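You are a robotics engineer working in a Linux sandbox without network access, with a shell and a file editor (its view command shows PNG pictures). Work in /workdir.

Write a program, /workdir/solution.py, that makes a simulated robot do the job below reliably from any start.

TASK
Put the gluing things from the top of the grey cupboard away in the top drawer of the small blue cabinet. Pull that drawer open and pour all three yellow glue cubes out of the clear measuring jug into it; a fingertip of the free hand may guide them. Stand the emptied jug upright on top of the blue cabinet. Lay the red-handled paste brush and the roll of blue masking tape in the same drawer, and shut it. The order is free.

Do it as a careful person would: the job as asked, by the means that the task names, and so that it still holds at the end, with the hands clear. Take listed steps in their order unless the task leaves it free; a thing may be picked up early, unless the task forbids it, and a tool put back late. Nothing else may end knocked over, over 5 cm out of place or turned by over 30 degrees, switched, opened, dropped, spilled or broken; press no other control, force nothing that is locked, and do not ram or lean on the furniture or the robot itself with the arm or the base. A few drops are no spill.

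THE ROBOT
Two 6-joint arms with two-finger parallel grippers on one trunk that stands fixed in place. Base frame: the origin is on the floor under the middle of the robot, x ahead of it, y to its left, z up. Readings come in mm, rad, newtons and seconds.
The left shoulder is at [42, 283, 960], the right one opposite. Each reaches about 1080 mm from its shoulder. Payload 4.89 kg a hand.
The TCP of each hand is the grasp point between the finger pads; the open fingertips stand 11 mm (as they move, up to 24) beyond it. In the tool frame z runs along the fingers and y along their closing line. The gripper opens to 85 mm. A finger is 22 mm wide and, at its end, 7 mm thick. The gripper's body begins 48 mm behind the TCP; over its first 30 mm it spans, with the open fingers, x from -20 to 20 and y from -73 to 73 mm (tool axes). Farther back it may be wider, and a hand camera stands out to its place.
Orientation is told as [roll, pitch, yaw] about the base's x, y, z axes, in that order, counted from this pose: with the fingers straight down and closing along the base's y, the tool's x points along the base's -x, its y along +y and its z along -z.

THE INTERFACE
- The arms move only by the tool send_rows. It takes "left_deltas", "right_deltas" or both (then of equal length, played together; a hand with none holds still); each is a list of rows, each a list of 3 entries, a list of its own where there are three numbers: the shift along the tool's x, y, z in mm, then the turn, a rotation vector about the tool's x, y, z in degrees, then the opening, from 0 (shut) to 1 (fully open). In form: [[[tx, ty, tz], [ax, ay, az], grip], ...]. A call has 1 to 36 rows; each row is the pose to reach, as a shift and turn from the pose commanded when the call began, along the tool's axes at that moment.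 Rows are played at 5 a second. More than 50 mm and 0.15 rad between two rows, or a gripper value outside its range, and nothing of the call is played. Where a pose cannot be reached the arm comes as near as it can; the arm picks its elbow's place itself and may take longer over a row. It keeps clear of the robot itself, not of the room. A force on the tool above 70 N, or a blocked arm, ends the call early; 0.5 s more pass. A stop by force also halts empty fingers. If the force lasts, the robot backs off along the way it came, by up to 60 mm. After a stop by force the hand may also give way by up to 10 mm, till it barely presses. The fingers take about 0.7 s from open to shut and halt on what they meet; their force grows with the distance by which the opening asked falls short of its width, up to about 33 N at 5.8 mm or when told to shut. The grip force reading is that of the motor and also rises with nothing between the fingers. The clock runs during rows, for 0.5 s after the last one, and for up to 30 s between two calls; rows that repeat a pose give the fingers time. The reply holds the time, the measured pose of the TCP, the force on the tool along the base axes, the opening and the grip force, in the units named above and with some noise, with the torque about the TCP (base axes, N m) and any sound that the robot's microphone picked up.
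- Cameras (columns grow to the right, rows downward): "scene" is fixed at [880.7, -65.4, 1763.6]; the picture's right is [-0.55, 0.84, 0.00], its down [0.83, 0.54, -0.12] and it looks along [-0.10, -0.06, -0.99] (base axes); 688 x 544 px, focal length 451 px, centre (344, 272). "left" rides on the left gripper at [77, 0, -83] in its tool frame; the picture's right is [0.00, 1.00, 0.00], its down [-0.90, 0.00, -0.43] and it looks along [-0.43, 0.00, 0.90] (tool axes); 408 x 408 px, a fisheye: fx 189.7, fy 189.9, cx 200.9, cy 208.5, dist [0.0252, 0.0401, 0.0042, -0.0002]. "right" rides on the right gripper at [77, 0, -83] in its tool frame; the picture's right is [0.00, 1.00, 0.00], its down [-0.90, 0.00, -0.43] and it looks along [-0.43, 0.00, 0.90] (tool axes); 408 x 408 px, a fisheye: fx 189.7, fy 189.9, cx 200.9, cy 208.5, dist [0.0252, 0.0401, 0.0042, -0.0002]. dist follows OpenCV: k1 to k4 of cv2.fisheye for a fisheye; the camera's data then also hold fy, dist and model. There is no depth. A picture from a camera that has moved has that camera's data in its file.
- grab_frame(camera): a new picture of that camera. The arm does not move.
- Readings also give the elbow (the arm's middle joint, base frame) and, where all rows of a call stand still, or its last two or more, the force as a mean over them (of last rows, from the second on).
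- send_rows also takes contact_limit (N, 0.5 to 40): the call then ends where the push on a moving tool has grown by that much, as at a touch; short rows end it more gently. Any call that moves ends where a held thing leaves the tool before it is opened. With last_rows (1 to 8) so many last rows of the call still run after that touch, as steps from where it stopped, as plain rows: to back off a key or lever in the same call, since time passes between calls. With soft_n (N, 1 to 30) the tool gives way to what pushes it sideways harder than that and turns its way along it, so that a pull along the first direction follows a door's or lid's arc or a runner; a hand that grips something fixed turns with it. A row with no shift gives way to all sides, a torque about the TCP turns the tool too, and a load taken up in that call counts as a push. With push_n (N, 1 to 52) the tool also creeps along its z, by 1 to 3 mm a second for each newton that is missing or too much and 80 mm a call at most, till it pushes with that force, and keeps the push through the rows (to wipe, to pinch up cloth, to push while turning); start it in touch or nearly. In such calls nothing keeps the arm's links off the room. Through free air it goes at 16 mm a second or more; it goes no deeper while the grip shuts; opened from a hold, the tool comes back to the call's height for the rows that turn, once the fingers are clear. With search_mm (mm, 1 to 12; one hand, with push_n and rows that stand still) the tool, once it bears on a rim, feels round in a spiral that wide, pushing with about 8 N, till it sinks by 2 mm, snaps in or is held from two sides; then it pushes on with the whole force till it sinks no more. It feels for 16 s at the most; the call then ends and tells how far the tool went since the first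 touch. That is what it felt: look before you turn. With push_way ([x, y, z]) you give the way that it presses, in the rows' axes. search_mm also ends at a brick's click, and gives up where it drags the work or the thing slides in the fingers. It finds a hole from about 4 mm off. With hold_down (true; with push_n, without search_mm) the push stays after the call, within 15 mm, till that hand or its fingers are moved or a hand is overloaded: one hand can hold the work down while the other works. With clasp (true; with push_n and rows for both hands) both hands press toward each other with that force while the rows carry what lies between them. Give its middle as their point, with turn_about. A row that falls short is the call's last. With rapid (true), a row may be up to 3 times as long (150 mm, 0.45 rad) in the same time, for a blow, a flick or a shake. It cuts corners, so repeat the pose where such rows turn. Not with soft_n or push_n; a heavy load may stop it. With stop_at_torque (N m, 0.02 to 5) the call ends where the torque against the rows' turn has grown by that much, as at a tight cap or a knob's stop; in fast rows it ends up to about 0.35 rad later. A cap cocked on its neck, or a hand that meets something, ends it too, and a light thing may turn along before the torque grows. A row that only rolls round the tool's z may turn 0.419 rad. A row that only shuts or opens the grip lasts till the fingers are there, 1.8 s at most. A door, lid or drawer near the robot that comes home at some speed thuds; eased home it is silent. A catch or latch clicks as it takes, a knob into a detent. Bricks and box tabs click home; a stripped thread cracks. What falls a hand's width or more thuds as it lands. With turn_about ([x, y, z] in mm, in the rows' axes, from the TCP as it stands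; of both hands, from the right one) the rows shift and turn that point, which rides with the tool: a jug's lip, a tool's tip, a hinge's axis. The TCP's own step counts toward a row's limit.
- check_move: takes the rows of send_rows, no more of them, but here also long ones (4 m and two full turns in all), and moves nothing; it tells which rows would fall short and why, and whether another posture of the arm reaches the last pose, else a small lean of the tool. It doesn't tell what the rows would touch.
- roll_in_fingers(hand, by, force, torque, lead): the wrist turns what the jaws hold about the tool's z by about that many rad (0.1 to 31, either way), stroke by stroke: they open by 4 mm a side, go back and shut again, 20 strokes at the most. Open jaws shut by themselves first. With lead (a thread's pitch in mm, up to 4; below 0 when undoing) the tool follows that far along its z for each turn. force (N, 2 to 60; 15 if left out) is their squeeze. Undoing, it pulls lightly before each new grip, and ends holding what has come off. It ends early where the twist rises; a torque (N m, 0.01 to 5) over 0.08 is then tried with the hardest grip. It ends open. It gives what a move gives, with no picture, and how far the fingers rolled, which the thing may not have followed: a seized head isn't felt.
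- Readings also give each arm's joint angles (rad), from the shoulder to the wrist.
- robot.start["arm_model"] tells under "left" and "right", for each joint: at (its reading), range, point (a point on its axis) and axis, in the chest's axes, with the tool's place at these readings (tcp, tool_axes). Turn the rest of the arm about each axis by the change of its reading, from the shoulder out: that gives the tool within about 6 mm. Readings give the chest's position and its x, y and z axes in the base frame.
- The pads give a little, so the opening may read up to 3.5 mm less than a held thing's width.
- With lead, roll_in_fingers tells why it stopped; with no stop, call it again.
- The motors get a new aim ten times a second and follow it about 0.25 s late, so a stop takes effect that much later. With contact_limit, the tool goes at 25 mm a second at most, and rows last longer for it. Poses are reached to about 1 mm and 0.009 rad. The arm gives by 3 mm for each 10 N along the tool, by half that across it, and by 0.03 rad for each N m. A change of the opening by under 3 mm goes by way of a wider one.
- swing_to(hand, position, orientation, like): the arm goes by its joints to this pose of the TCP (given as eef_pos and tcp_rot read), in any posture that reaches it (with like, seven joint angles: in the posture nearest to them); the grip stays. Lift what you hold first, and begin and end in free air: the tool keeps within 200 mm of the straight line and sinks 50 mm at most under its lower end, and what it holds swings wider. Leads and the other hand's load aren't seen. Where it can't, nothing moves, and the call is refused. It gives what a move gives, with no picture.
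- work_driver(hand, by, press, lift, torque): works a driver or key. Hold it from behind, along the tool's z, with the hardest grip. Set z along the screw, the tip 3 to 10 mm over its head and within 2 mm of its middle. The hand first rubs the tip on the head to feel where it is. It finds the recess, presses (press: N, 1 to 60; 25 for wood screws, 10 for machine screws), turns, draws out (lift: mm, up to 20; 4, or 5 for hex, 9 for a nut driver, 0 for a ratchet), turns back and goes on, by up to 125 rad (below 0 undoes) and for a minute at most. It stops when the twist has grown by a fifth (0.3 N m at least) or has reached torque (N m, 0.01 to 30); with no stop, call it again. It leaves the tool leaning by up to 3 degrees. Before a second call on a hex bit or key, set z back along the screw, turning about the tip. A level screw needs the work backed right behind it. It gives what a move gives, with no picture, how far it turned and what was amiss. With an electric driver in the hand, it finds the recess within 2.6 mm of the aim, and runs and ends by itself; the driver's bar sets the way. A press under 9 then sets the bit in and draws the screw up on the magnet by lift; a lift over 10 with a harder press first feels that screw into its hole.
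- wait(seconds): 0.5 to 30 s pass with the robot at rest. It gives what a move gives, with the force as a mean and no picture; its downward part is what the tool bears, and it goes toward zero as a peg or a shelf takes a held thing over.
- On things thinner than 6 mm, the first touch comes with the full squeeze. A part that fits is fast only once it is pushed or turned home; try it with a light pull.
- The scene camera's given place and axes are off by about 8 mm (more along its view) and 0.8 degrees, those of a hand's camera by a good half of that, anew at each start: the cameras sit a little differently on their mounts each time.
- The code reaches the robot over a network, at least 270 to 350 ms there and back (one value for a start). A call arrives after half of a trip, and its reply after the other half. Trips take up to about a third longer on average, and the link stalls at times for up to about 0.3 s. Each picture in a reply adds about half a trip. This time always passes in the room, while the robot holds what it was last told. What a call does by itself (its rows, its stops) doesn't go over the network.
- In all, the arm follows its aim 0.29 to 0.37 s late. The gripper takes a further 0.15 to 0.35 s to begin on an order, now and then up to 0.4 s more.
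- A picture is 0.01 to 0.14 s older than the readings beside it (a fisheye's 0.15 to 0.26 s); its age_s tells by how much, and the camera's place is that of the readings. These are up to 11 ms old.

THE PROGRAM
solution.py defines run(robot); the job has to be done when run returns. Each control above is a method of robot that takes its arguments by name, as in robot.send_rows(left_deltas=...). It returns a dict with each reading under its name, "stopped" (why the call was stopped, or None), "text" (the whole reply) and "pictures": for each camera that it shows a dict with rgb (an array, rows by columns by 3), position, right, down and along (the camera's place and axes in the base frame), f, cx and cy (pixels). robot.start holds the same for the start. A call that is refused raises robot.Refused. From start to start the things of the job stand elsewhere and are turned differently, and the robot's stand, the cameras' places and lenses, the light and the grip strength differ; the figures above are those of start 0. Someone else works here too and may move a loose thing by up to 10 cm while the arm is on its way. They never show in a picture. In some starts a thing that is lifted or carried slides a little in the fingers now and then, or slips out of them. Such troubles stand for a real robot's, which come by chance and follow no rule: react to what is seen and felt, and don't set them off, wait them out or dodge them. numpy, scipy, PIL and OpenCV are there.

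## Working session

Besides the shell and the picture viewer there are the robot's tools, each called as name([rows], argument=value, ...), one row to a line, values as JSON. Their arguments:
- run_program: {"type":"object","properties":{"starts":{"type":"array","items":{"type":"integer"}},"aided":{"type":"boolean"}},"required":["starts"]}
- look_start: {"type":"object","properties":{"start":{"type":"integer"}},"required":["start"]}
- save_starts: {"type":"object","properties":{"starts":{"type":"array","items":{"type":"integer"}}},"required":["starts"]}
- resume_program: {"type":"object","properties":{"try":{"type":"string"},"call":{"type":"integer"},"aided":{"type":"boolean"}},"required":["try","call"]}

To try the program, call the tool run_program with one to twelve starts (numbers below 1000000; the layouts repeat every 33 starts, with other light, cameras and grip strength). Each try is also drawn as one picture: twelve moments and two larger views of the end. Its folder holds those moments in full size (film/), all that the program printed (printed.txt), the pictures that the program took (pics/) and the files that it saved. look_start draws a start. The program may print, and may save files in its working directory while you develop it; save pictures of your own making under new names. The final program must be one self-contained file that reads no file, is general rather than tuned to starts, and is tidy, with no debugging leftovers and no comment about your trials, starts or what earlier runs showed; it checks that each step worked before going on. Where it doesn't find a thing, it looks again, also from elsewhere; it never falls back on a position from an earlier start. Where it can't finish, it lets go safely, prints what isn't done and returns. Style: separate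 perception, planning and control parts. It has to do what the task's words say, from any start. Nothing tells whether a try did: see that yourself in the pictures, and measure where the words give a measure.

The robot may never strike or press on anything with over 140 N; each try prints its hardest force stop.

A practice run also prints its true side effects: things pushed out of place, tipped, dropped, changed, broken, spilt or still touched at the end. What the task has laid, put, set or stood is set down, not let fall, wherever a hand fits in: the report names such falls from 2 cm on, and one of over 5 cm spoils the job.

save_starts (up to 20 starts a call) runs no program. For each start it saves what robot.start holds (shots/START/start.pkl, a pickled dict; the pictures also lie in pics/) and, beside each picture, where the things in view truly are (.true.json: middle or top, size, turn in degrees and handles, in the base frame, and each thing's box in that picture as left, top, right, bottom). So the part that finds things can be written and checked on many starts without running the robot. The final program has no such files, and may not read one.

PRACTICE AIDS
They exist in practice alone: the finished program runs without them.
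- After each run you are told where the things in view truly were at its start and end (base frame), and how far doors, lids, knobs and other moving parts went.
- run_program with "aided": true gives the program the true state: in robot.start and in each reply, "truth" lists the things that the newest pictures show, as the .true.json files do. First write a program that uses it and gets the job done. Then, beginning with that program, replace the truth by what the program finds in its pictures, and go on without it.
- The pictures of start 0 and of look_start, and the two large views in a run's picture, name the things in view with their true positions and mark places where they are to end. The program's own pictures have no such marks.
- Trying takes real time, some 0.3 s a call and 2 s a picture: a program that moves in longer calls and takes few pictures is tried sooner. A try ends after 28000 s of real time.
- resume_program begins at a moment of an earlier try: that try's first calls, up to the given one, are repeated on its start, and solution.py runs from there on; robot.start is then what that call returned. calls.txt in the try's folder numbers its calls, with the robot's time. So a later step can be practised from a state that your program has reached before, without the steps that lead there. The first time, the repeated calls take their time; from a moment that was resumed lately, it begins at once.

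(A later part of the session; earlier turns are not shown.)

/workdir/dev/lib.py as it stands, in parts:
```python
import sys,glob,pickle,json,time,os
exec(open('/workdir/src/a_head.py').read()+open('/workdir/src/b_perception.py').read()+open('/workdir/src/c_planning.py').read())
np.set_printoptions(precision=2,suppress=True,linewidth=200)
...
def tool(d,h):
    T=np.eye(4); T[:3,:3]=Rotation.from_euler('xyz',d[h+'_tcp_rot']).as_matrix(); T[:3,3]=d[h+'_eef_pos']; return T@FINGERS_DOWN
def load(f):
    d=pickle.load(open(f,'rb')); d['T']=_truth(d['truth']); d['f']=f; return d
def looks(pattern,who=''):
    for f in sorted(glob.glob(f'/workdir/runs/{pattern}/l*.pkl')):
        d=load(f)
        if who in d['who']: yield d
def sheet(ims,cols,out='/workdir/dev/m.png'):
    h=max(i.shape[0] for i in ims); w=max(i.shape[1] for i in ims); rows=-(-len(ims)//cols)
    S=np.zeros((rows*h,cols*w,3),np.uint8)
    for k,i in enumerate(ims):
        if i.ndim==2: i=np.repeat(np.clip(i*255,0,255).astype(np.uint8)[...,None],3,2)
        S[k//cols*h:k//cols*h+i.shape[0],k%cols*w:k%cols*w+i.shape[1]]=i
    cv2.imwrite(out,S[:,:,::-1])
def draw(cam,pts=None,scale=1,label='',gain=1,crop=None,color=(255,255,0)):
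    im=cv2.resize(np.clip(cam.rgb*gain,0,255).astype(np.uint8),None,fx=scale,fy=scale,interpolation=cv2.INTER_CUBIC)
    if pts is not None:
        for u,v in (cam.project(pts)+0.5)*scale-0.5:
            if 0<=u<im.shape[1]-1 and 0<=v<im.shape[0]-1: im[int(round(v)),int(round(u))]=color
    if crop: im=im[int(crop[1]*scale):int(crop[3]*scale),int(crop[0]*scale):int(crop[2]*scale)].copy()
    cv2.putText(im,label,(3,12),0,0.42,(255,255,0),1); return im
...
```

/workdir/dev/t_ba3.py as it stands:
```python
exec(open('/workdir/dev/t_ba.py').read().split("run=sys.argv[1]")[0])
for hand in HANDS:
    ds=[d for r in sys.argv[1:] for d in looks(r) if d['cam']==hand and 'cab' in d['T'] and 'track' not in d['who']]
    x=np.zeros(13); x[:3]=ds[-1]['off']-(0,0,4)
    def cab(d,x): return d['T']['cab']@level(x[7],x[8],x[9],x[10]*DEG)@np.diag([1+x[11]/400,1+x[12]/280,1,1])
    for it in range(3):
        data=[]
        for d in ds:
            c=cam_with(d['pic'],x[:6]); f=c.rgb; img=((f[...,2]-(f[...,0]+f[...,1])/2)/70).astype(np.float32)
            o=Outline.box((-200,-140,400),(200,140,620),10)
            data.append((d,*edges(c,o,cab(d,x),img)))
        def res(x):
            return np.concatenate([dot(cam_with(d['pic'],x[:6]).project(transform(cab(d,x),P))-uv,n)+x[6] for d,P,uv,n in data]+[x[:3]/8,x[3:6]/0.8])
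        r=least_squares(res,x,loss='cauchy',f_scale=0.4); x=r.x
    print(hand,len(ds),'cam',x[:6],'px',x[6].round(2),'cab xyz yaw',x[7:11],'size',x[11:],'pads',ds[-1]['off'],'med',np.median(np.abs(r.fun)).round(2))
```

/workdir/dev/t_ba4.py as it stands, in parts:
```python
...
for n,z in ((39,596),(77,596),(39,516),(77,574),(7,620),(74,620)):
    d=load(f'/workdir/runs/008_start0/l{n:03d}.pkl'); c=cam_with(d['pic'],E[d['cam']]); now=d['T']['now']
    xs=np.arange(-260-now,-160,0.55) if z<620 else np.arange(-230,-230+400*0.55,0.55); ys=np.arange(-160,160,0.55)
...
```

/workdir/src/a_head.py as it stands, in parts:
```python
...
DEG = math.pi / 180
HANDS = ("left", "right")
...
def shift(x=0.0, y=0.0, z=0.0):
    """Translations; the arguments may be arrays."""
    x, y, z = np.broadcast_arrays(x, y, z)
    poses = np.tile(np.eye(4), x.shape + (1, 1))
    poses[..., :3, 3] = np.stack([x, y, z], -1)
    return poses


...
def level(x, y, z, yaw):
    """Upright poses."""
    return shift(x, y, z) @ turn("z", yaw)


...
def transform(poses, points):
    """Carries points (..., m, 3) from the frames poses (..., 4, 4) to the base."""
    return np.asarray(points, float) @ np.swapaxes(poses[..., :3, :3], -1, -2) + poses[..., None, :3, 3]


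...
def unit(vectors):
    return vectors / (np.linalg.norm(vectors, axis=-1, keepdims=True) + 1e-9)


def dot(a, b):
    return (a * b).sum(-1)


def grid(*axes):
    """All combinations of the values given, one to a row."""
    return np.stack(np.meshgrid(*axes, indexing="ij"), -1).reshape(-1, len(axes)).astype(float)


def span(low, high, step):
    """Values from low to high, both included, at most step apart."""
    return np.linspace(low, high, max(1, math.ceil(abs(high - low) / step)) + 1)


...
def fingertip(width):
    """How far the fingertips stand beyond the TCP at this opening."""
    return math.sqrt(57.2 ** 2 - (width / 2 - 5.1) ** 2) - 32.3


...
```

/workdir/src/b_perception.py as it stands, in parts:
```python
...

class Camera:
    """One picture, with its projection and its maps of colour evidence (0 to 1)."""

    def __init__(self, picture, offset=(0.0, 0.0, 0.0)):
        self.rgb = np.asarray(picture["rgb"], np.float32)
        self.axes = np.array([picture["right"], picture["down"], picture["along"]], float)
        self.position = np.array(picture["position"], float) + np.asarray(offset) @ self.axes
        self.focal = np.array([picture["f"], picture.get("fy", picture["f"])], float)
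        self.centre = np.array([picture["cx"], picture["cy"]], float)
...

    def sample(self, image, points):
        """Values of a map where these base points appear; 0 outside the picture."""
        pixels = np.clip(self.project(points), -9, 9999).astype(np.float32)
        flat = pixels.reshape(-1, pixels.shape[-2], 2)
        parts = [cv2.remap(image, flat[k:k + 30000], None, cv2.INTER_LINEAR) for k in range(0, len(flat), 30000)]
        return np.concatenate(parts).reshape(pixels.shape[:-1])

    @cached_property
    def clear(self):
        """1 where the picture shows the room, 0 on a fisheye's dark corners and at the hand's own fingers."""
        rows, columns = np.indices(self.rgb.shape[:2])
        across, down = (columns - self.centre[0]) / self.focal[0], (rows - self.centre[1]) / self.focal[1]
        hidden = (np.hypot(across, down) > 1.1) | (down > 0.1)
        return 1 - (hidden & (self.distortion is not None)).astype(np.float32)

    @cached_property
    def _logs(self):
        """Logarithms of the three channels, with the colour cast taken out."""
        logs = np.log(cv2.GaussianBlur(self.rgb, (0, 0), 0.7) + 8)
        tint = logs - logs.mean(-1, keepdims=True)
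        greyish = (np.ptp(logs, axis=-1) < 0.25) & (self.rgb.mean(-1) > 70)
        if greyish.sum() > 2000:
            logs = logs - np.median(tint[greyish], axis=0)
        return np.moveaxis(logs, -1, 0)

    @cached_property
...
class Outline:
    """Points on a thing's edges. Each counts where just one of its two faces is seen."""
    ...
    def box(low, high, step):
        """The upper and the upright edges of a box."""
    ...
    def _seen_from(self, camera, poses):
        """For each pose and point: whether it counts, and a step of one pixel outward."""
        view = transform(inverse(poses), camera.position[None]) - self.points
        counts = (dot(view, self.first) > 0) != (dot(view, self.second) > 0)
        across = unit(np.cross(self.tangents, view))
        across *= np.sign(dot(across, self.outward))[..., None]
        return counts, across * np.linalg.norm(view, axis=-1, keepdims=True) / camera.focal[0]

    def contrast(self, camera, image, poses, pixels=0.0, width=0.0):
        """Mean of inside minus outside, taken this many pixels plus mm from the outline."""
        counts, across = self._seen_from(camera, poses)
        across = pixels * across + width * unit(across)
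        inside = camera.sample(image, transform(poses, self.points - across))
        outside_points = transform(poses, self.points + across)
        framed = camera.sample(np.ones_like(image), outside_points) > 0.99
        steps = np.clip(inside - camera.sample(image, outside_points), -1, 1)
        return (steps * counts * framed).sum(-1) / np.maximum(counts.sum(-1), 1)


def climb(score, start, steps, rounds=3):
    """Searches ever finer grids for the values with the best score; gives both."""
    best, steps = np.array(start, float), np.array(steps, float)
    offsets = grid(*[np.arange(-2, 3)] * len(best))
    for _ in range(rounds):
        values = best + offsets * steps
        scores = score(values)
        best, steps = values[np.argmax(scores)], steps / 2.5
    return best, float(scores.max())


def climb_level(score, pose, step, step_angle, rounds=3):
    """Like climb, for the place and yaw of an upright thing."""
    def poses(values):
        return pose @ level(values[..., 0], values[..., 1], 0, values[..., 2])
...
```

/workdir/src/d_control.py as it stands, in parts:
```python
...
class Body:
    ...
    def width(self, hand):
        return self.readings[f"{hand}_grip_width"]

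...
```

```bash
cd /workdir; grep -n -B14 -A6 "SETBACK" runs/010_start4/log.txt | cut -c1-260; echo -----; grep -n -m2 -B8 -A2 "SETBACK" runs/010_start3/log.txt | cut -c1-260; echo ----; grep -n -m2 -B10 -A2 "SETBACK" runs/010_start15/log.txt | cut -c1-260
```

```text
48-     found jug [868, -250, 800] 90 err (0.0,0.0,0.0)
49-37 t114.5 r send 4 move<_take<_deliver [803, -346, 909] w 27.7 F [-0.3, 0.2, 0.5] T [0.02, -0.01, 0.04] 
50-38 look right look<_track<_take jug[868, -250, 800]90/0 brush[932, -627, 800]7/0 tape[1019, -446, 800]43/0 292.7
51-     found jug [868, -250, 800] 90 err (0.0,0.0,0.0)
52-39 t116.4 r send 2 move<_take<_deliver [822, -345, 907] w 27.7 F [1.1, -0.1, 0.1] T [-0.01, 0.0, 0.01] 
53-40 t119.0 r send 8 feel<_take<_deliver [858, -345, 902] w 27.7 F [0.1, -0.7, 0.4] T [-0.03, 0.02, 0.01] 
54-41 t120.7 r send 1 grip<_take<_deliver [858, -345, 902] w 9.6 F [0.0, 0.4, 0.5] T [0.0, -0.02, 0.01] 
55-42 t122.5 r send 4 move<_take<_deliver [857, -342, 950] w 9.6 F [0.5, -0.3, -2.2] T [-0.22, 0.03, 0.02] 
56-43 t128.5 r send 25 move<_pour<_deliver [623, -6, 760] w 10.0 F [-0.3, -0.3, -3.0] T [-0.18, -0.12, -0.04] 
57-44 t133.0 r send 18 move<_pour<_deliver [563, 60, 824] w 9.7 F [-1.4, -0.3, -1.2] T [0.05, 0.08, 0.03] 
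58-45 t143.0 r send 33 feel<_pour<_deliver [438, 181, 705] w 9.7 F [0.3, -0.1, -1.0] T [0.1, 0.09, 0.02] 
59-46 t150.0 r send 30 move<_pour<_deliver [625, -6, 758] w 9.7 F [0.0, 0.4, -1.9] T [-0.12, -0.09, 0.0] 
60-47 t154.4 r send 17 move<_set_down<_deliver [879, 44, 743] w 9.7 F [-0.3, 0.4, -0.7] T [-0.14, 0.05, -0.01] 
61-48 t157.4 r send 10 feel<_set_down<_deliver [884, 45, 723] w 9.7 F [0.8, -0.1, 0.4] T [0.12, 0.08, 0.0] 
62:!! SETBACK the jug met no support
63-49 t159.0 r send 1 grip<_let_go<recover [883, 45, 722] w 27.6 F [0.2, 0.4, 0.3] T [-0.01, 0.02, 0.0] 
64-50 t161.7 r send 9 move<_leave<_let_go [779, 55, 721] w 27.6 F [-0.8, -0.2, 0.3] T [-0.02, 0.02, 0.01] 
65-51 t167.3 r send 22 move<travel<_travel [868, 81, 1061] w 27.6 F [0.3, 0.0, -1.1] T [-0.03, 0.0, 0.01] 
66-52 t172.4 r send 21 move<travel<_travel [771, 2, 1235] w 27.6 F [0.3, 0.0, -0.4] T [0.02, -0.01, -0.03] 
67-53 t173.9 r swin 0 _swing<travel<_travel [755, -48, 1206] w 27.6 F [-0.3, 0.1, 0.0] T [-0.02, 0.0, -0.03] 
68-54 t175.6 r swin 0 _swing<travel<_travel [754, -119, 1165] w 27.6 F [0.0, -0.5, -0.1] T [0.01, 0.01, 0.01] 
--
87-64 t213.3 r send 21 move<travel<_travel [734, -200, 954] w 27.6 F [-0.4, 0.3, 0.6] T [0.0, -0.03, -0.02] 
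88-65 t218.3 r send 20 move<travel<_travel [771, -531, 1119] w 27.6 F [0.7, 0.3, 0.0] T [-0.05, -0.02, -0.03] 
89-66 look right look<survey_cupboard<locate jug[904, 140, 620]84/0 brush[932, -627, 800]7/0 tape[1019, -446, 800]43/0 292.7
90-     found brush [929, -625, 800] 6 err (-3.1,2.8,-0.6)
91-     found tape [1019, -444, 800] 0 err (1.5,1.5,-42.6)
92-     find_clutter [([1011.0, -788.0, 800.0], [94.0, 66.0, 50.0])] 0.0s
93-     delivery ('right', 1, 1.6, 'lean', 24, '') 0.4s
94-67 t224.8 r send 17 move<travel<_travel [908, -628, 926] w 27.6 F [-0.9, -0.2, 0.7] T [0.01, 0.03, 0.0] 
95-68 t226.7 r send 1 grip<_come_before<_take [908, -627, 926] w 78.8 F [0.8, -0.1, 0.1] T [0.0, 0.0, 0.0] 
96-69 look right look<_track<_take jug[904, 140, 620]84/0 brush[932, -627, 800]7/0 tape[1019, -446, 800]43/0 292.7
97-     found brush [932, -626, 800] 7 err (0.4,1.1,0.5)
98-70 t229.3 r send 4 move<_take<_deliver [938, -624, 876] w 78.8 F [0.1, 0.0, -0.6] T [-0.01, 0.02, 0.02] 
99-71 look right look<_track<_take jug[904, 140, 620]84/0 brush[932, -627, 800]7/0 tape[1019, -446, 800]43/0 292.7
100-     found brush [933, -627, 800] 8 err (1.0,-0.4,1.4)
101:!! SETBACK the way to the brush is not free
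102-72 t232.2 r send 6 move<_leave<recover [894, -631, 978] w 78.8 F [0.0, -0.4, -0.5] T [-0.01, 0.01, 0.0] 
103-73 t236.3 r send 15 move<travel<_travel [770, -531, 1119] w 78.8 F [-0.3, -0.2, -0.3] T [0.0, 0.01, 0.02] 
104-74 look right look<survey_cupboard<locate jug[904, 140, 620]84/0 brush[932, -627, 800]7/0 tape[1019, -446, 800]43/0 292.7
105-     found brush [928, -624, 800] 6 err (-3.4,3.0,-0.6)
106-     found tape [1019, -444, 800] 0 err (1.5,1.5,-42.6)
107-     find_clutter [([1012.0, -787.0, 800.0], [67.0, 94.0, 50.0])] 0.0s
-----
132-     find_opening 298.0 0.1s
133-     find_cubes (3, [[386.0, 289.0, 516.0], [416.0, 227.0, 516.0], [478.0, 291.0, 516.0]], [[474.0, 291.0, 531.0], [416.0, 226.0, 527.0], [389.0, 287.0, 531.0]]) 0.0s
134-     found brush [530, 260, 516] 40 err (-3.9,-2.6,-1.7)
135-     found tape [466, 305, 516] -0 err (-1.0,-0.1,165.7)
136-101 t338.3 r send 14 move<travel<_travel [310, 274, 673] w 32.3 F [0.0, 0.8, 0.9] T [0.03, 0.0, -0.01] 
137-102 t340.1 r send 1 grip<_come_before<_slide_drawer [310, 274, 673] w 30.3 F [-0.3, 0.2, -0.1] T [0.01, 0.01, 0.02] 
138-103 t341.4 r send 2 move<_slide_drawer<shut_drawer [309, 274, 608] w 30.3 F [0.3, 0.6, 0.3] T [0.0, 0.03, -0.04] 
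139-104 t344.0 r send 1 feel<_slide_drawer<shut_drawer [310, 274, 577] w 30.3 F [-1.3, -2.1, 4.3] T [0.0, -0.17, -0.04] stopped in row 1 (right hand): the force on the tool changed by as much as was asked; the commanded pose now l
140:!! SETBACK the hand touched something on its way to the drawer's bar
141-105 t346.2 r send 6 move<_leave<recover [310, 273, 688] w 30.3 F [-0.4, 0.3, -0.6] T [0.01, -0.03, 0.0] 
142-106 t348.1 r send 2 move<_slide_drawer<shut_drawer [309, 274, 609] w 30.3 F [-1.0, -0.6, 0.5] T [0.02, 0.01, 0.01] 
143-107 t350.8 r send 2 feel<_slide_drawer<shut_drawer [310, 275, 576] w 30.3 F [-0.2, 0.5, 1.5] T [-0.02, -0.08, -0.03] stopped in row 2 (right hand): the force on the tool changed by as much as was asked; the commanded pose now l
144:!! SETBACK the hand touched something on its way to the drawer's bar
145-108 t352.9 r send 6 move<_leave<recover [308, 274, 686] w 30.3 F [0.2, -0.5, -0.5] T [0.0, 0.01, 0.02] 
146-109 t354.7 r send 2 move<_slide_drawer<shut_drawer [311, 275, 610] w 30.3 F [0.1, 1.0, 0.0] T [0.0, 0.03, 0.0] 
----
69-52 t230.3 r send 33 move<travel<_travel [911, -233, 1118] w 85.2 F [0.2, -0.5, 0.7] T [0.0, -0.03, -0.02] 
70-53 look right look<survey_cupboard<locate jug[1046, 370, 620]49/0 brush[1041, -350, 800]0/0 tape[1098, -208, 800]20/0 296.2
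71-     found brush [1041, -344, 800] 0 err (-0.2,5.6,0.3)
72-     found tape [1100, -202, 800] -0 err (4.3,4.7,-20.1)
73-     find_clutter [([1115.0, -499.0, 800.0], [94.0, 68.0, 50.0])] 0.0s
74-     delivery ('right', 1, 6.9, 'lean', 45, '') 1.0s
75-54 t239.3 r send 26 move<travel<_travel [980, -334, 906] w 85.2 F [-1.0, -0.1, 1.0] T [0.01, 0.03, 0.02] 
76-55 t241.0 r send 1 grip<_come_before<_take [980, -334, 906] w 78.6 F [0.2, 0.2, 0.0] T [0.0, 0.01, 0.0] 
77-56 look right look<_track<_take jug[1046, 370, 620]49/0 brush[1041, -350, 800]0/0 tape[1098, -208, 800]20/0 296.2
78-     found brush [1047, -352, 800] -1 err (5.9,-1.9,-0.9)
79:!! SETBACK the way to the brush is not free
80-57 t244.2 r send 6 move<_leave<recover [902, -324, 983] w 78.6 F [-1.3, -0.4, -0.7] T [0.0, 0.01, -0.01] 
81-58 t251.4 r send 30 move<travel<_travel [910, -232, 1118] w 78.6 F [0.0, -0.3, 1.0] T [0.01, -0.02, 0.02] 
82-59 look right look<survey_cupboard<locate jug[1046, 370, 620]49/0 brush[1041, -350, 800]0/0 tape[1098, -208, 800]20/0 296.2
83-     found brush [1041, -345, 800] 1 err (-0.0,5.3,0.7)
84-     found tape [1101, -202, 800] -0 err (4.8,4.6,-20.1)
85-     find_clutter [([1115.0, -500.0, 800.0], [65.0, 95.0, 50.0])] 0.0s
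86-     delivery ('right', 1, 6.9, 'lean', 45, '') 1.1s
87-60 t260.4 r send 26 move<travel<_travel [981, -334, 906] w 78.6 F [0.3, 1.1, -0.2] T [-0.02, 0.0, -0.04] 
88-61 look right look<_track<_take jug[1046, 370, 620]49/0 brush[1041, -350, 800]0/0 tape[1098, -208, 800]20/0 296.2
89-     found brush [1047, -352, 800] -1 err (5.8,-1.6,-0.9)
90:!! SETBACK the way to the brush is not free
91-62 t263.5 r send 6 move<_leave<recover [904, -326, 982] w 78.6 F [0.8, -0.3, -1.1] T [-0.02, -0.01, -0.01] 
92-63 t270.7 r send 30 move<travel<_travel [910, -232, 1118] w 78.6 F [-0.4, 0.3, -0.2] T [0.01, 0.02, 0.01] 
```

```bash
cd /workdir; for r in 010_start1 010_start2 010_start3 010_start4 010_start9 010_start15; do echo $r; grep -c "look left" runs/$r/log.txt;  grep -c "look right" runs/$r/log.txt; grep refine runs/$r/log.txt; timeout 300 python3 dev/t_ba3.py $r; done
```

```text
010_start1
6
15
     refine_cabinet ([851.0, 68.0, 0.0], 0.47, '(6.3,-2.5,0.7)') 0.4s
     refine_cabinet ([846.0, 71.0, 0.0], 0.81, '(1.3,1.0,0.4)') 0.2s
left 6 cam [ 5.46 -1.81 -6.53  0.08 -0.13  0.35] px -0.02 cab xyz yaw [-2.2   0.37  0.37 -0.06] size [-1.2  -1.59] pads [ 3.42 -1.78 -2.48] med 0.11
right 7 cam [ 0.23  0.08  0.49 -0.09  0.14 -0.24] px -0.18 cab xyz yaw [-1.53  0.12 -2.73  0.16] size [ 0.13 -0.9 ] pads [2.58 0.94 0.84] med 0.1
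010_start2
6
12
     refine_cabinet ([955.0, 166.0, 0.0], 0.4, '(10.0,-4.3,0.1)') 0.4s
     refine_cabinet ([946.0, 168.0, 0.0], 0.87, '(1.5,-2.1,0.3)') 0.2s
left 6 cam [-3.1  -2.16 -4.04 -0.43  0.1   0.14] px 0.11 cab xyz yaw [-1.41  0.38  0.11  0.08] size [-2.14 -2.09] pads [-3.7 -0.7 -0.8] med 0.08
right 3 cam [ 0.09 -0.   -0.09 -0.01  0.01  0.01] px -66.45 cab xyz yaw [1098.22  874.29  534.95   37.2 ] size [ 3283.01 -1239.41] pads [ 1.78 -2.2  13.4 ] med 0.2
010_start3
5
12
     refine_cabinet ([845.0, 265.0, 0.0], 0.46, '(0.2,-5.1,1.5)') 0.4s
     refine_cabinet ([848.0, 271.0, 0.0], 0.83, '(2.6,1.1,-0.3)') 0.2s
left 5 cam [-1.58 -0.66 -5.21  0.32  0.28 -0.55] px 0.24 cab xyz yaw [-0.13  1.21 -0.37  0.06] size [-3.48 -2.67] pads [-1.22 -1.36 -2.9 ] med 0.07
right 6 cam [ 1.29  0.34 -0.29 -0.36 -0.03 -0.42] px -0.48 cab xyz yaw [-1.35  0.18 -1.58 -0.17] size [ 1.51 -1.96] pads [-2.72  2.02 -1.78] med 0.08
010_start4
4
19
     refine_cabinet ([890.0, 113.0, 0.0], 0.52, '(-4.5,-6.9,0.3)') 0.3s
     refine_cabinet ([900.0, 116.0, 0.0], 0.91, '(5.1,-3.7,0.4)') 0.2s
left 4 cam [-0.37 -0.2   7.11 -0.22  0.51  0.33] px 0.18 cab xyz yaw [ 0.66  0.2  -0.83  0.19] size [-1.6  -2.16] pads [ 0.   -1.78  9.28] med 0.1
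right 11 cam [-3.25  0.68  3.36 -0.09  0.06  0.15] px 0.3 cab xyz yaw [ 0.17  0.1  -4.04 -0.06] size [-2.58 -2.43] pads [-3.8  0.1  3.7] med 0.11
010_start9
1
23
     refine_cabinet ([832.0, -513.0, 0.0], 0.4, '(5.4,5.7,3.5)') 0.4s
     refine_cabinet ([826.0, -516.0, 0.0], 0.84, '(3.3,-0.7,-0.0)') 0.2s
left 1 cam [-0.   -0.   -0.   -0.31  0.17  0.07] px 2.47 cab xyz yaw [-428.05   17.88  384.36    1.2 ] size [-284.34 -190.39] pads [0.8  3.   7.22] med 0.03
right 10 cam [-0.79 -6.45 14.31 -0.13 -0.5  -0.18] px -0.1 cab xyz yaw [-0.91  0.72  1.87 -0.01] size [-2.2  -1.61] pads [-2.02 -4.68 13.96] med 0.09
010_start15
8
18
     refine_cabinet ([1050.0, 367.0, 0.0], 0.67, '(5.4,-3.0,0.6)') 0.3s
     refine_cabinet ([1045.0, 367.0, 0.0], 0.79, '(0.5,-3.2,-0.1)') 0.2s
left 6 cam [ 0.31 -0.68  0.31 -0.12 -0.04 -0.29] px 0.14 cab xyz yaw [-0.08 -0.78  2.65  0.09] size [-2.29 -2.6 ] pads [ 1.08 -1.78  4.92] med 0.08
right 10 cam [0.26 9.12 0.28 0.31 0.69 0.04] px 0.22 cab xyz yaw [-5.03  3.52 11.3   0.65] size [-1.75 -1.24] pads [ 3.    2.82 13.96] med 0.08
```

```bash
cd /workdir; cat > dev/t_pad.py <<'E'
exec(open('/workdir/dev/lib.py').read().split("if __name__")[0])
ims=[]
for s,h in((1,'left'),(4,'right'),(9,'right'),(15,'right')):
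    d=pickle.load(open(f'/workdir/shots/{s}/start.pkl','rb')); c=Camera(d['pictures'][h])
    ims+= [draw(c,None,5,gain=2.2,crop=k,label=f'{s}{h}') for k in((60,215,160,335),(250,215,350,335))]
sheet(ims,4)
E
python3 dev/t_pad.py
```

```text
(no output)
```

View /workdir/dev/m.png

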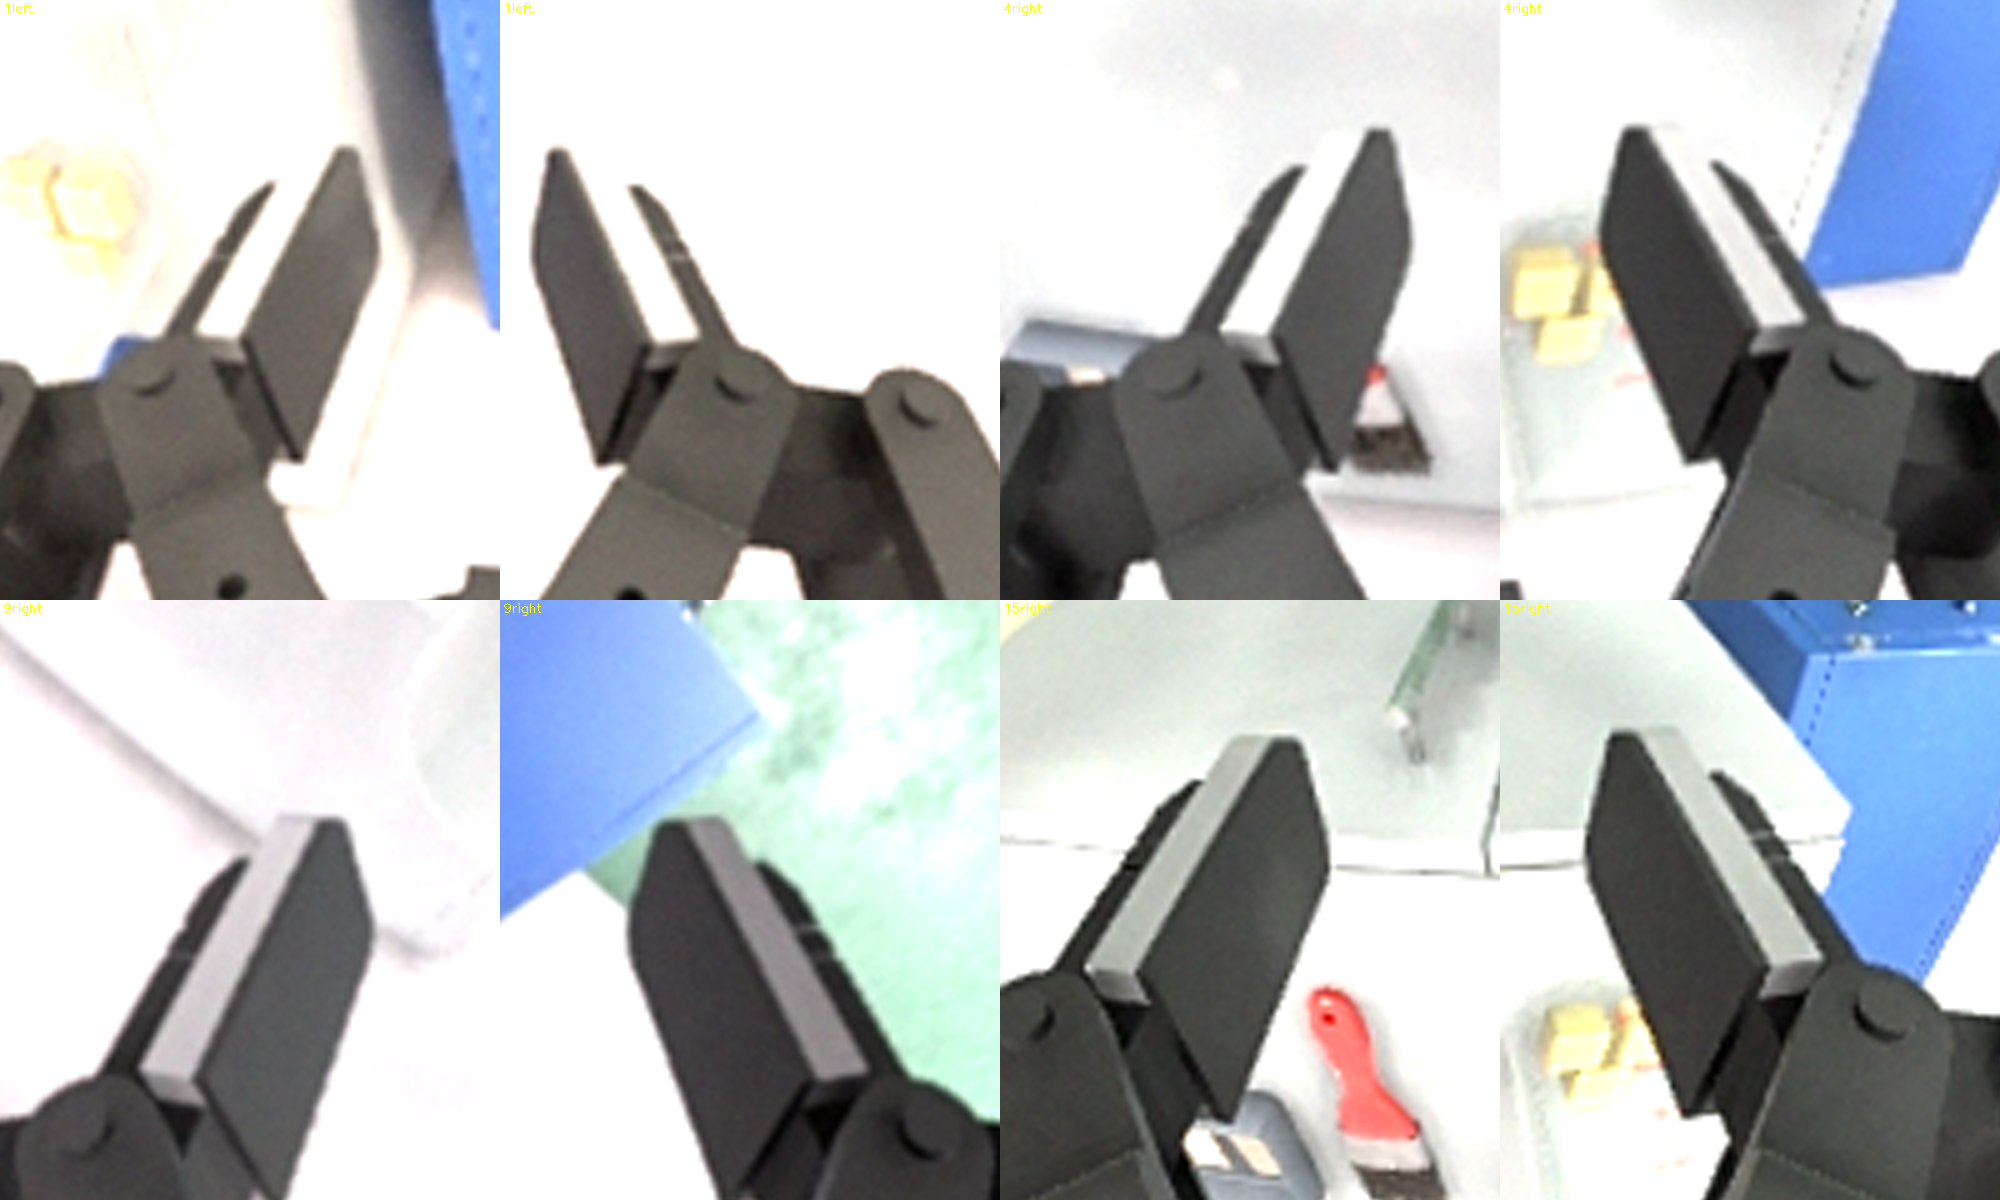

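```bash
cd /workdir; python3 - <<'E'
p='src/b_perception.py'; s=open(p).read()
a=s.index('class Camera:'); b=s.index('    def sample(')
s=s[:a]+'''class Lens:
    """Where a camera stood for a picture and how it maps the room to pixels.

    The mount is the camera's shift and turn away from its given place, in its own axes.
    """

    def __init__(self, picture, mount=(0.0,) * 6):
        axes = np.array([picture["right"], picture["down"], picture["along"]], float)
        self.position = np.array(picture["position"], float) + np.asarray(mount[:3]) @ axes
        self.axes = cv2.Rodrigues(np.array(mount[3:], float))[0].T @ axes
        self.focal = np.array([picture["f"], picture.get("fy", picture["f"])], float)
        self.centre = np.array([picture["cx"], picture["cy"]], float)
        self.distortion = picture["dist"] if picture.get("model") == "fisheye" else None

    def project(self, points):
        local = (points - self.position) @ self.axes.T
        if self.distortion is None:
            scale = 1 / np.maximum(local[..., 2], 1e-3)
        else:
            radius = np.hypot(local[..., 0], local[..., 1]) + 1e-9
            angle = np.arctan2(radius, local[..., 2])
            scale = angle * np.polyval([*self.distortion[::-1], 1], angle ** 2) / radius
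        return self.centre + self.focal * local[..., :2] * scale[..., None]


class Camera(Lens):
    """One picture, with its projection and its maps of colour evidence (0 to 1)."""

    def __init__(self, picture, mount=(0.0,) * 6):
        super().__init__(picture, mount)
        self.picture, self.rgb = picture, np.asarray(picture["rgb"], np.float32)

'''+s[b:]
s=s.replace('''    @cached_property
    def red(self):''','''    @cached_property
    def blueness(self):
        """Like blue, but linear in the pixels' values, so that a blurred edge keeps its place."""
        return (self.rgb[..., 2] - self.rgb[..., :2].mean(-1)) / 70

    @cached_property
    def darkness(self):
        return 1 - self.rgb.mean(-1) / 100

    @cached_property
    def red(self):''')
s=s.replace('''        return (steps * counts * framed).sum(-1) / np.maximum(counts.sum(-1), 1)
''','''        return (steps * counts * framed).sum(-1) / np.maximum(counts.sum(-1), 1)

    def edges(self, camera, image, pose, reach):
        """The points at which the map steps down within so many pixels; the steps' pixels and directions."""
        counts, across = self._seen_from(camera, pose)
        pixels = camera.project(transform(pose, self.points))
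        normals = unit(camera.project(transform(pose, self.points + across)) - pixels)
        marks = np.arange(-reach - 1.5, reach + 1.6, 0.25)
        lines = (pixels[:, None] + marks[:, None] * normals[:, None]).astype(np.float32)
        values = cv2.remap(image, lines, None, cv2.INTER_LINEAR, borderValue=np.nan)
        steps = np.nan_to_num(values[:, :-12] - values[:, 12:])
        peaks = steps.argmax(1)[:, None]
        weights = np.maximum(steps - steps.max(1)[:, None] / 2, 0) * (np.abs(np.arange(steps.shape[1]) - peaks) < 12)
        pixels = pixels + normals * (weights @ marks[6:-6] / (weights.sum(1) + 1e-9))[:, None]
        found = counts & np.isfinite(values).all(1) & (steps.max(1) > 0.2)
        return self.points[found], pixels[found], normals[found]
''')
open(p,'w').write(s)
E
cat > dev/t_pad.py <<'E'
exec(open('/workdir/dev/lib.py').read().split("if __name__")[0])
from scipy.optimize import least_squares
def pads(g,step=1.5):
    w,t,tip,half=g; sides=[]
    for side in(-1,1):
        corners=[(-w,side*half,tip-30),(-w,side*half,tip),(w,side*half,tip),(w,side*(half+t),tip),(w,side*(half+t),tip-30)][::side]
        for k,(a,b) in enumerate(zip(corners,corners[1:])):
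            if k==(2 if side==1 else 1): continue
            a,b=np.array(a),np.array(b); n=12
            P=a+np.linspace(0.12,0.88,n)[:,None]*(b-a)
            sides.append(Outline(P,unit(b-a),np.cross(unit(b-a),(0,side,0)),(0,side,0),(0,-side,0)))
    return sum(sides[1:],sides[0])
g=np.array([11,2,fingertip(85),42.5]); data=[]
for f in sorted(glob.glob('/workdir/shots/*/start.pkl')):
    d=pickle.load(open(f,'rb'))
    for h in HANDS:
        pic=d['pictures'][h]; T=tool(d,h); c=Camera(pic); o=pads(g)
        offs=grid(span(-15,15,2),span(-15,15,2),span(-24,24,3))
        sc=o.contrast(c,-2*c.brightness,shift(*(-offs@c.axes).T)@T,pixels=2)
        m=np.append(offs[np.argmax(sc)],[0,0,0]); data.append([f.split('/')[-2]+h[0],pic,T,m,sc.max(),d[h+'_grip_width']])
for it in range(4):
    o=pads(g); obs=[]; R=[]
    for e in data:
        c=Camera(e[1],e[3]); P,uv,n=o.edges(c,c.darkness,e[2],3)
        idx=[np.argmin(np.linalg.norm(o.points-p,axis=1)) for p in P]
        r=least_squares(lambda m:np.concatenate([dot(Lens(e[1],m).project(transform(e[2],P))-uv,n)/0.3,m/[4,4,7,.005,.005,.005]]),e[3],loss='cauchy',x_scale=[4,4,7,.005,.005,.005])
        e[3]=r.x; obs.append((idx,uv,n)); R.append((len(P),np.median(np.abs(r.fun[:-6]))*0.3))
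    M=np.array([e[3] for e in data]); print('g',g,'mean',M.mean(0)[:3],M.mean(0)[3:]/DEG,'std',M.std(0)[:3],M.std(0)[3:]/DEG,'n,res',np.min(R,0),np.median(R,0),np.max(R,0))
    M0=M-M.mean(0)
    def res(g):
        pts=pads(g).points
        return np.concatenate([dot(Lens(e[1],m).project(transform(e[2],pts[i]))-uv,n)/0.3 for e,m,(i,uv,n) in zip(data,M0,obs)])
    r=least_squares(res,g,loss='cauchy'); g=r.x; print('  ->',g,np.median(np.abs(r.fun))*0.3)
print(sorted([(round(e[4],2),e[0]) for e in data])[:6])
for e in data:
    if e[0][:-1] in('0','1','2','3','4','9','15'): print(e[0],e[3][:3],e[3][3:]/DEG,e[5])
E
python3 dev/t_pad.py
```

```text
g [11.    2.   10.98 42.5 ] mean [ 0.23 -0.45  1.64] [-0.05  0.09  0.07] std [2.84 2.85 5.34] [0.27 0.27 0.44] n,res [58.    0.11] [72.    0.16] [72.   0.3]
  -> [11.68  0.51 10.88 43.44] 0.5040296786366849
g [11.68  0.51 10.88 43.44] mean [ 0.05  0.5  -0.52] [0.01 0.16 0.02] std [2.29 2.82 5.49] [0.2  0.35 0.34] n,res [59.    0.04] [72.    0.09] [72.    0.16]
  -> [11.93  0.33 10.94 43.4 ] 0.5653099500733193
g [11.93  0.33 10.94 43.4 ] mean [ 0.14  0.52 -0.29] [-0.04  0.12  0.05] std [2.23 2.8  5.49] [0.18 0.36 0.33] n,res [55.    0.05] [70.    0.09] [72.    0.22]
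  -> [11.99  0.26 10.98 43.46] 0.6068583212640389
g [11.99  0.26 10.98 43.46] mean [ 0.13  0.52 -0.39] [-0.05  0.13  0.04] std [2.2  2.79 5.5 ] [0.18 0.37 0.34] n,res [54.    0.05] [68.    0.09] [72.    0.21]
  -> [12.05  0.19 11.08 43.49] 0.597155160214069
[(np.float64(0.77), '13l'), (np.float64(0.77), '32l'), (np.float64(0.8), '22l'), (np.float64(0.81), '4l'), (np.float64(0.81), '6l'), (np.float64(0.82), '19l')]
0l [0.95 4.75 1.32] [-0.19  0.05  0.04] 85.0
0r [ 1.09 -1.77  2.09] [ 0.03 -0.15  0.02] 85.1
1l [ 3.37 -1.39 -6.34] [0.   0.17 0.27] 85.2
1r [ 2.38  1.17 -3.  ] [-0.02  0.09 -0.26] 85.0
15l [ 1.19 -1.67  1.24] [-0.04 -0.1  -0.15] 85.2
15r [ 1.85  2.06 12.34] [0.   0.84 0.41] 85.2
2l [-2.85 -0.78 -4.71] [-0.07 -0.29  0.3 ] 85.1
2r [ 0.9  -2.1   9.58] [0.04 0.47 0.04] 85.4
3l [-1.36 -1.14 -6.7 ] [ 0.11 -0.1  -0.42] 85.2
3r [-2.84  2.1  -5.87] [-0.06 -0.02 -0.27] 85.0
4l [ 0.05 -1.25  5.17] [-0.04  0.24  0.53] 85.1
4r [-3.54  0.93 -0.57] [-0.03 -0.15  0.2 ] 85.1
9l [1.05 2.99 3.22] [-0.11 -0.1   0.11] 84.9
9r [-1.82 -7.18 14.17] [-0.01 -0.49 -0.14] 85.1
```

```bash
cd /workdir; cat > dev/t_ba5.py <<'E'
exec(open('/workdir/dev/t_pad.py').read().split("g=np.array([11,2")[0])
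from scipy.sparse import lil_matrix
runs=['008_start0']+['010_start%d'%k for k in(1,2,3,4,9,15)]
SIG=np.array([3,3,6,.005,.005,.005])
g=np.array([11.68,0.51,10.88,43.44]); size=np.array([199,139,619.5]); cams=[]
for r in runs:
    L=list(looks(r)); cab=[d['T']['cab'] for d in L if 'cab' in d['T']][0]
    for h in HANDS:
        ds=[d for d in L if d['cam']==h and 'track' not in d['who']]
        pic=ds[0]['pic']; T=tool(ds[0]['last'],h); c=Camera(pic)
        offs=grid(span(-15,15,2),span(-15,15,2),span(-24,24,3))
        sc=pads(g).contrast(c,-2*c.brightness,shift(*(-offs@c.axes).T)@T,pixels=2)
        cams.append(dict(name=r+h,ds=ds,T=T,cab=cab,m=np.append(offs[np.argmax(sc)],[0,0,0])))
unitbox=Outline.box((-200,-140,300),(200,140,620),15)
def scaled(P,size): return P*size/(200,140,620)
FREE=len(sys.argv)>1
for it in range(3):
    o=pads(g)
    for e in cams:
        c=Camera(e['ds'][0]['pic'],e['m']); P,uv,n=o.edges(c,c.darkness,e['T'],3)
        e['pad']=([np.argmin(np.linalg.norm(o.points-p,axis=1)) for p in P],uv,n); e['obs']=[]
        for d in e['ds']:
            c=Camera(d['pic'],e['m']); P,uv,n=unitbox.edges(c,c.blueness,e['cab'],5)
            ok=c.sample(c.clear,transform(e['cab'],P)[None])[0]>.99 if len(P) else []
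            if len(P): e['obs'].append((d['pic'],P[ok],uv[ok],n[ok]))
    def one(e,m,pts,size):
        i,uv,n=e['pad']; cab=e['cab']@(level(m[6],m[7],m[9],m[8]*DEG) if FREE else np.eye(4))
        return np.concatenate([dot(Lens(e['ds'][0]['pic'],m[:6]).project(transform(e['T'],pts[i]))-uv,n)/0.3]+[dot(Lens(p,m[:6]).project(transform(cab,scaled(P,size)))-uv,n)/0.3 for p,P,uv,n in e['obs']]+[m[:6]/SIG,m[6:]/(20,20,5,3)])
    x0=np.concatenate([g,size]+[np.append(e['m'],e.get('c',np.zeros(4))) for e in cams])
    def res(x,split=False):
        pts=pads(x[:4]).points; r=[one(e,x[7+10*k:17+10*k],pts,x[4:7]) for k,e in enumerate(cams)]
        return r if split else np.concatenate(r)
    ls=[len(r) for r in res(x0,True)]; S=lil_matrix((sum(ls),len(x0))); S[:,:7]=1; a=0
    for k,l in enumerate(ls): S[a:a+l,7+10*k:17+10*k]=1; a+=l
    r=least_squares(res,x0,jac_sparsity=S,loss='cauchy',x_scale='jac',max_nfev=25); x=r.x; g,size=x[:4],x[4:7]
    for k,e in enumerate(cams): e['m']=x[7+10*k:13+10*k]; e['c']=x[13+10*k:17+10*k]
    print('g',g,'size',size,np.median(np.abs(r.fun))*.3)
for e,rr in zip(cams,res(x,True)):
    n=len(e['pad'][0]); print(e['name'],len(e['obs']),e['m'][:3],e['m'][3:]/DEG,'cab',e['c'],'pad res',(np.median(np.abs(rr[:n]))*.3).round(2),'cab res',(np.median(np.abs(rr[n:-10]))*.3).round(2))
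E
timeout 280 python3 dev/t_ba5.py; timeout 280 python3 dev/t_ba5.py free
```

```text
g [11.75  0.47 11.54 43.29] size [199.46 139.28 619.78] 0.19024880866327543
g [11.74  0.44 11.42 43.23] size [199.46 139.25 619.64] 0.18362817827282424
g [11.74  0.45 11.46 43.19] size [199.46 139.25 619.54] 0.17492036727868557
008_start0left 8 [0.08 4.39 1.83] [-0.5   0.22 -0.53] cab [0. 0. 0. 0.] pad res 0.17 cab res 0.47
008_start0right 8 [ 1.9  -1.17  2.67] [ 0.4  -0.6  -0.07] cab [0. 0. 0. 0.] pad res 0.16 cab res 0.21
010_start1left 6 [ 4.26 -1.57 -5.79] [ 0.14 -0.17  0.41] cab [0. 0. 0. 0.] pad res 0.35 cab res 0.17
010_start1right 7 [ 2.93  1.1  -1.92] [-0.02  0.02 -0.14] cab [0. 0. 0. 0.] pad res 0.13 cab res 0.17
010_start2left 6 [-3.95 -1.53 -3.38] [-0.34  0.15  0.23] cab [0. 0. 0. 0.] pad res 0.13 cab res 0.19
010_start2right 6 [ 1.   -2.29 10.64] [-0.    0.31 -0.18] cab [0. 0. 0. 0.] pad res 0.17 cab res 0.17
010_start3left 5 [-1.94 -1.13 -5.57] [ 0.24  0.21 -0.35] cab [0. 0. 0. 0.] pad res 0.09 cab res 0.19
010_start3right 6 [-3.19  0.85 -3.84] [-0.47  0.14 -0.32] cab [0. 0. 0. 0.] pad res 0.18 cab res 0.12
010_start4left 4 [-0.51 -2.06  6.59] [-0.42  0.5   0.45] cab [0. 0. 0. 0.] pad res 0.09 cab res 0.18
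010_start4right 11 [-4.01  0.63  0.3 ] [-0.22  0.11  0.22] cab [0. 0. 0. 0.] pad res 0.11 cab res 0.16
010_start9left 1 [0.83 2.16 4.5 ] [-0.5  -0.05  0.12] cab [0. 0. 0. 0.] pad res 0.06 cab res 0.04
010_start9right 13 [-1.81 -7.74 15.5 ] [-0.23 -0.49 -0.06] cab [0. 0. 0. 0.] pad res 0.09 cab res 0.18
010_start15left 6 [ 0.79 -2.22  2.45] [-0.29  0.01 -0.34] cab [0. 0. 0. 0.] pad res 0.08 cab res 0.19
010_start15right 10 [ 2.73  2.01 14.2 ] [-0.03  0.59  0.55] cab [0. 0. 0. 0.] pad res 0.13 cab res 0.11
g [11.74  0.52 11.32 43.34] size [199.19 139.18 619.83] 0.14524500572893068
g [11.74  0.52 11.32 43.34] size [199.19 139.18 619.83] 0.1466242229888301
g [11.74  0.52 11.32 43.34] size [199.19 139.18 619.83] 0.1465764329887996
008_start0left 8 [0.76 5.   1.98] [-0.31 -0.01 -0.08] cab [-0.25 -2.61  0.07  0.62] pad res 0.52 cab res 0.12
008_start0right 8 [ 1.54 -2.47  2.77] [ 0.12 -0.5   0.  ] cab [ 0.07 -1.01  0.05 -0.  ] pad res 0.56 cab res 0.17
010_start1left 6 [ 3.71 -2.55 -5.6 ] [-0.03  0.03  0.29] cab [-1.38  0.88  0.06 -0.61] pad res 0.39 cab res 0.13
010_start1right 7 [ 3.    0.55 -1.98] [-0.15  0.   -0.12] cab [-0.75 -0.81 -0.02  0.23] pad res 0.15 cab res 0.15
010_start2left 6 [-3.87 -1.17 -4.71] [-0.33  0.14  0.2 ] cab [-1.66  0.24  0.05  1.5 ] pad res 0.18 cab res 0.12
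010_start2right 6 [ 1.3  -2.44 10.1 ] [-0.01  0.2  -0.09] cab [-0.34 -1.29 -0.19  0.94] pad res 0.18 cab res 0.17
010_start3left 5 [-1.37 -2.65 -5.41] [ 0.1   0.16 -0.32] cab [ 0.33  0.19 -0.18 -0.72] pad res 0.56 cab res 0.15
010_start3right 6 [-2.65  1.04 -4.44] [-0.26 -0.03 -0.09] cab [ 0.06 -2.88 -0.28  1.46] pad res 0.2 cab res 0.16
010_start4left 4 [-0.74 -0.71  5.42] [-0.3   0.45  0.58] cab [ 0.11 -0.7  -0.09  1.67] pad res 0.67 cab res 0.13
010_start4right 11 [-3.67  1.36  0.88] [-0.09  0.08  0.12] cab [-0.89  0.5   0.01 -0.46] pad res 0.8 cab res 0.13
010_start9left 1 [0.82 2.45 3.73] [-0.25 -0.05  0.04] cab [474.92 -10.97 368.11  -0.41] pad res 0.16 cab res 24.75
010_start9right 13 [-2.14 -7.61 15.13] [-0.23 -0.41 -0.13] cab [-0.25  0.7   0.    0.51] pad res 0.24 cab res 0.14
010_start15left 6 [ 0.97 -2.21  1.76] [-0.25 -0.06 -0.27] cab [ 0.13 -0.83  0.1   0.79] pad res 0.11 cab res 0.12
010_start15right 10 [ 3.89  2.7  15.36] [0.1  0.29 0.26] cab [-1.23  0.13  0.18  5.13] pad res 1.39 cab res 0.14
```

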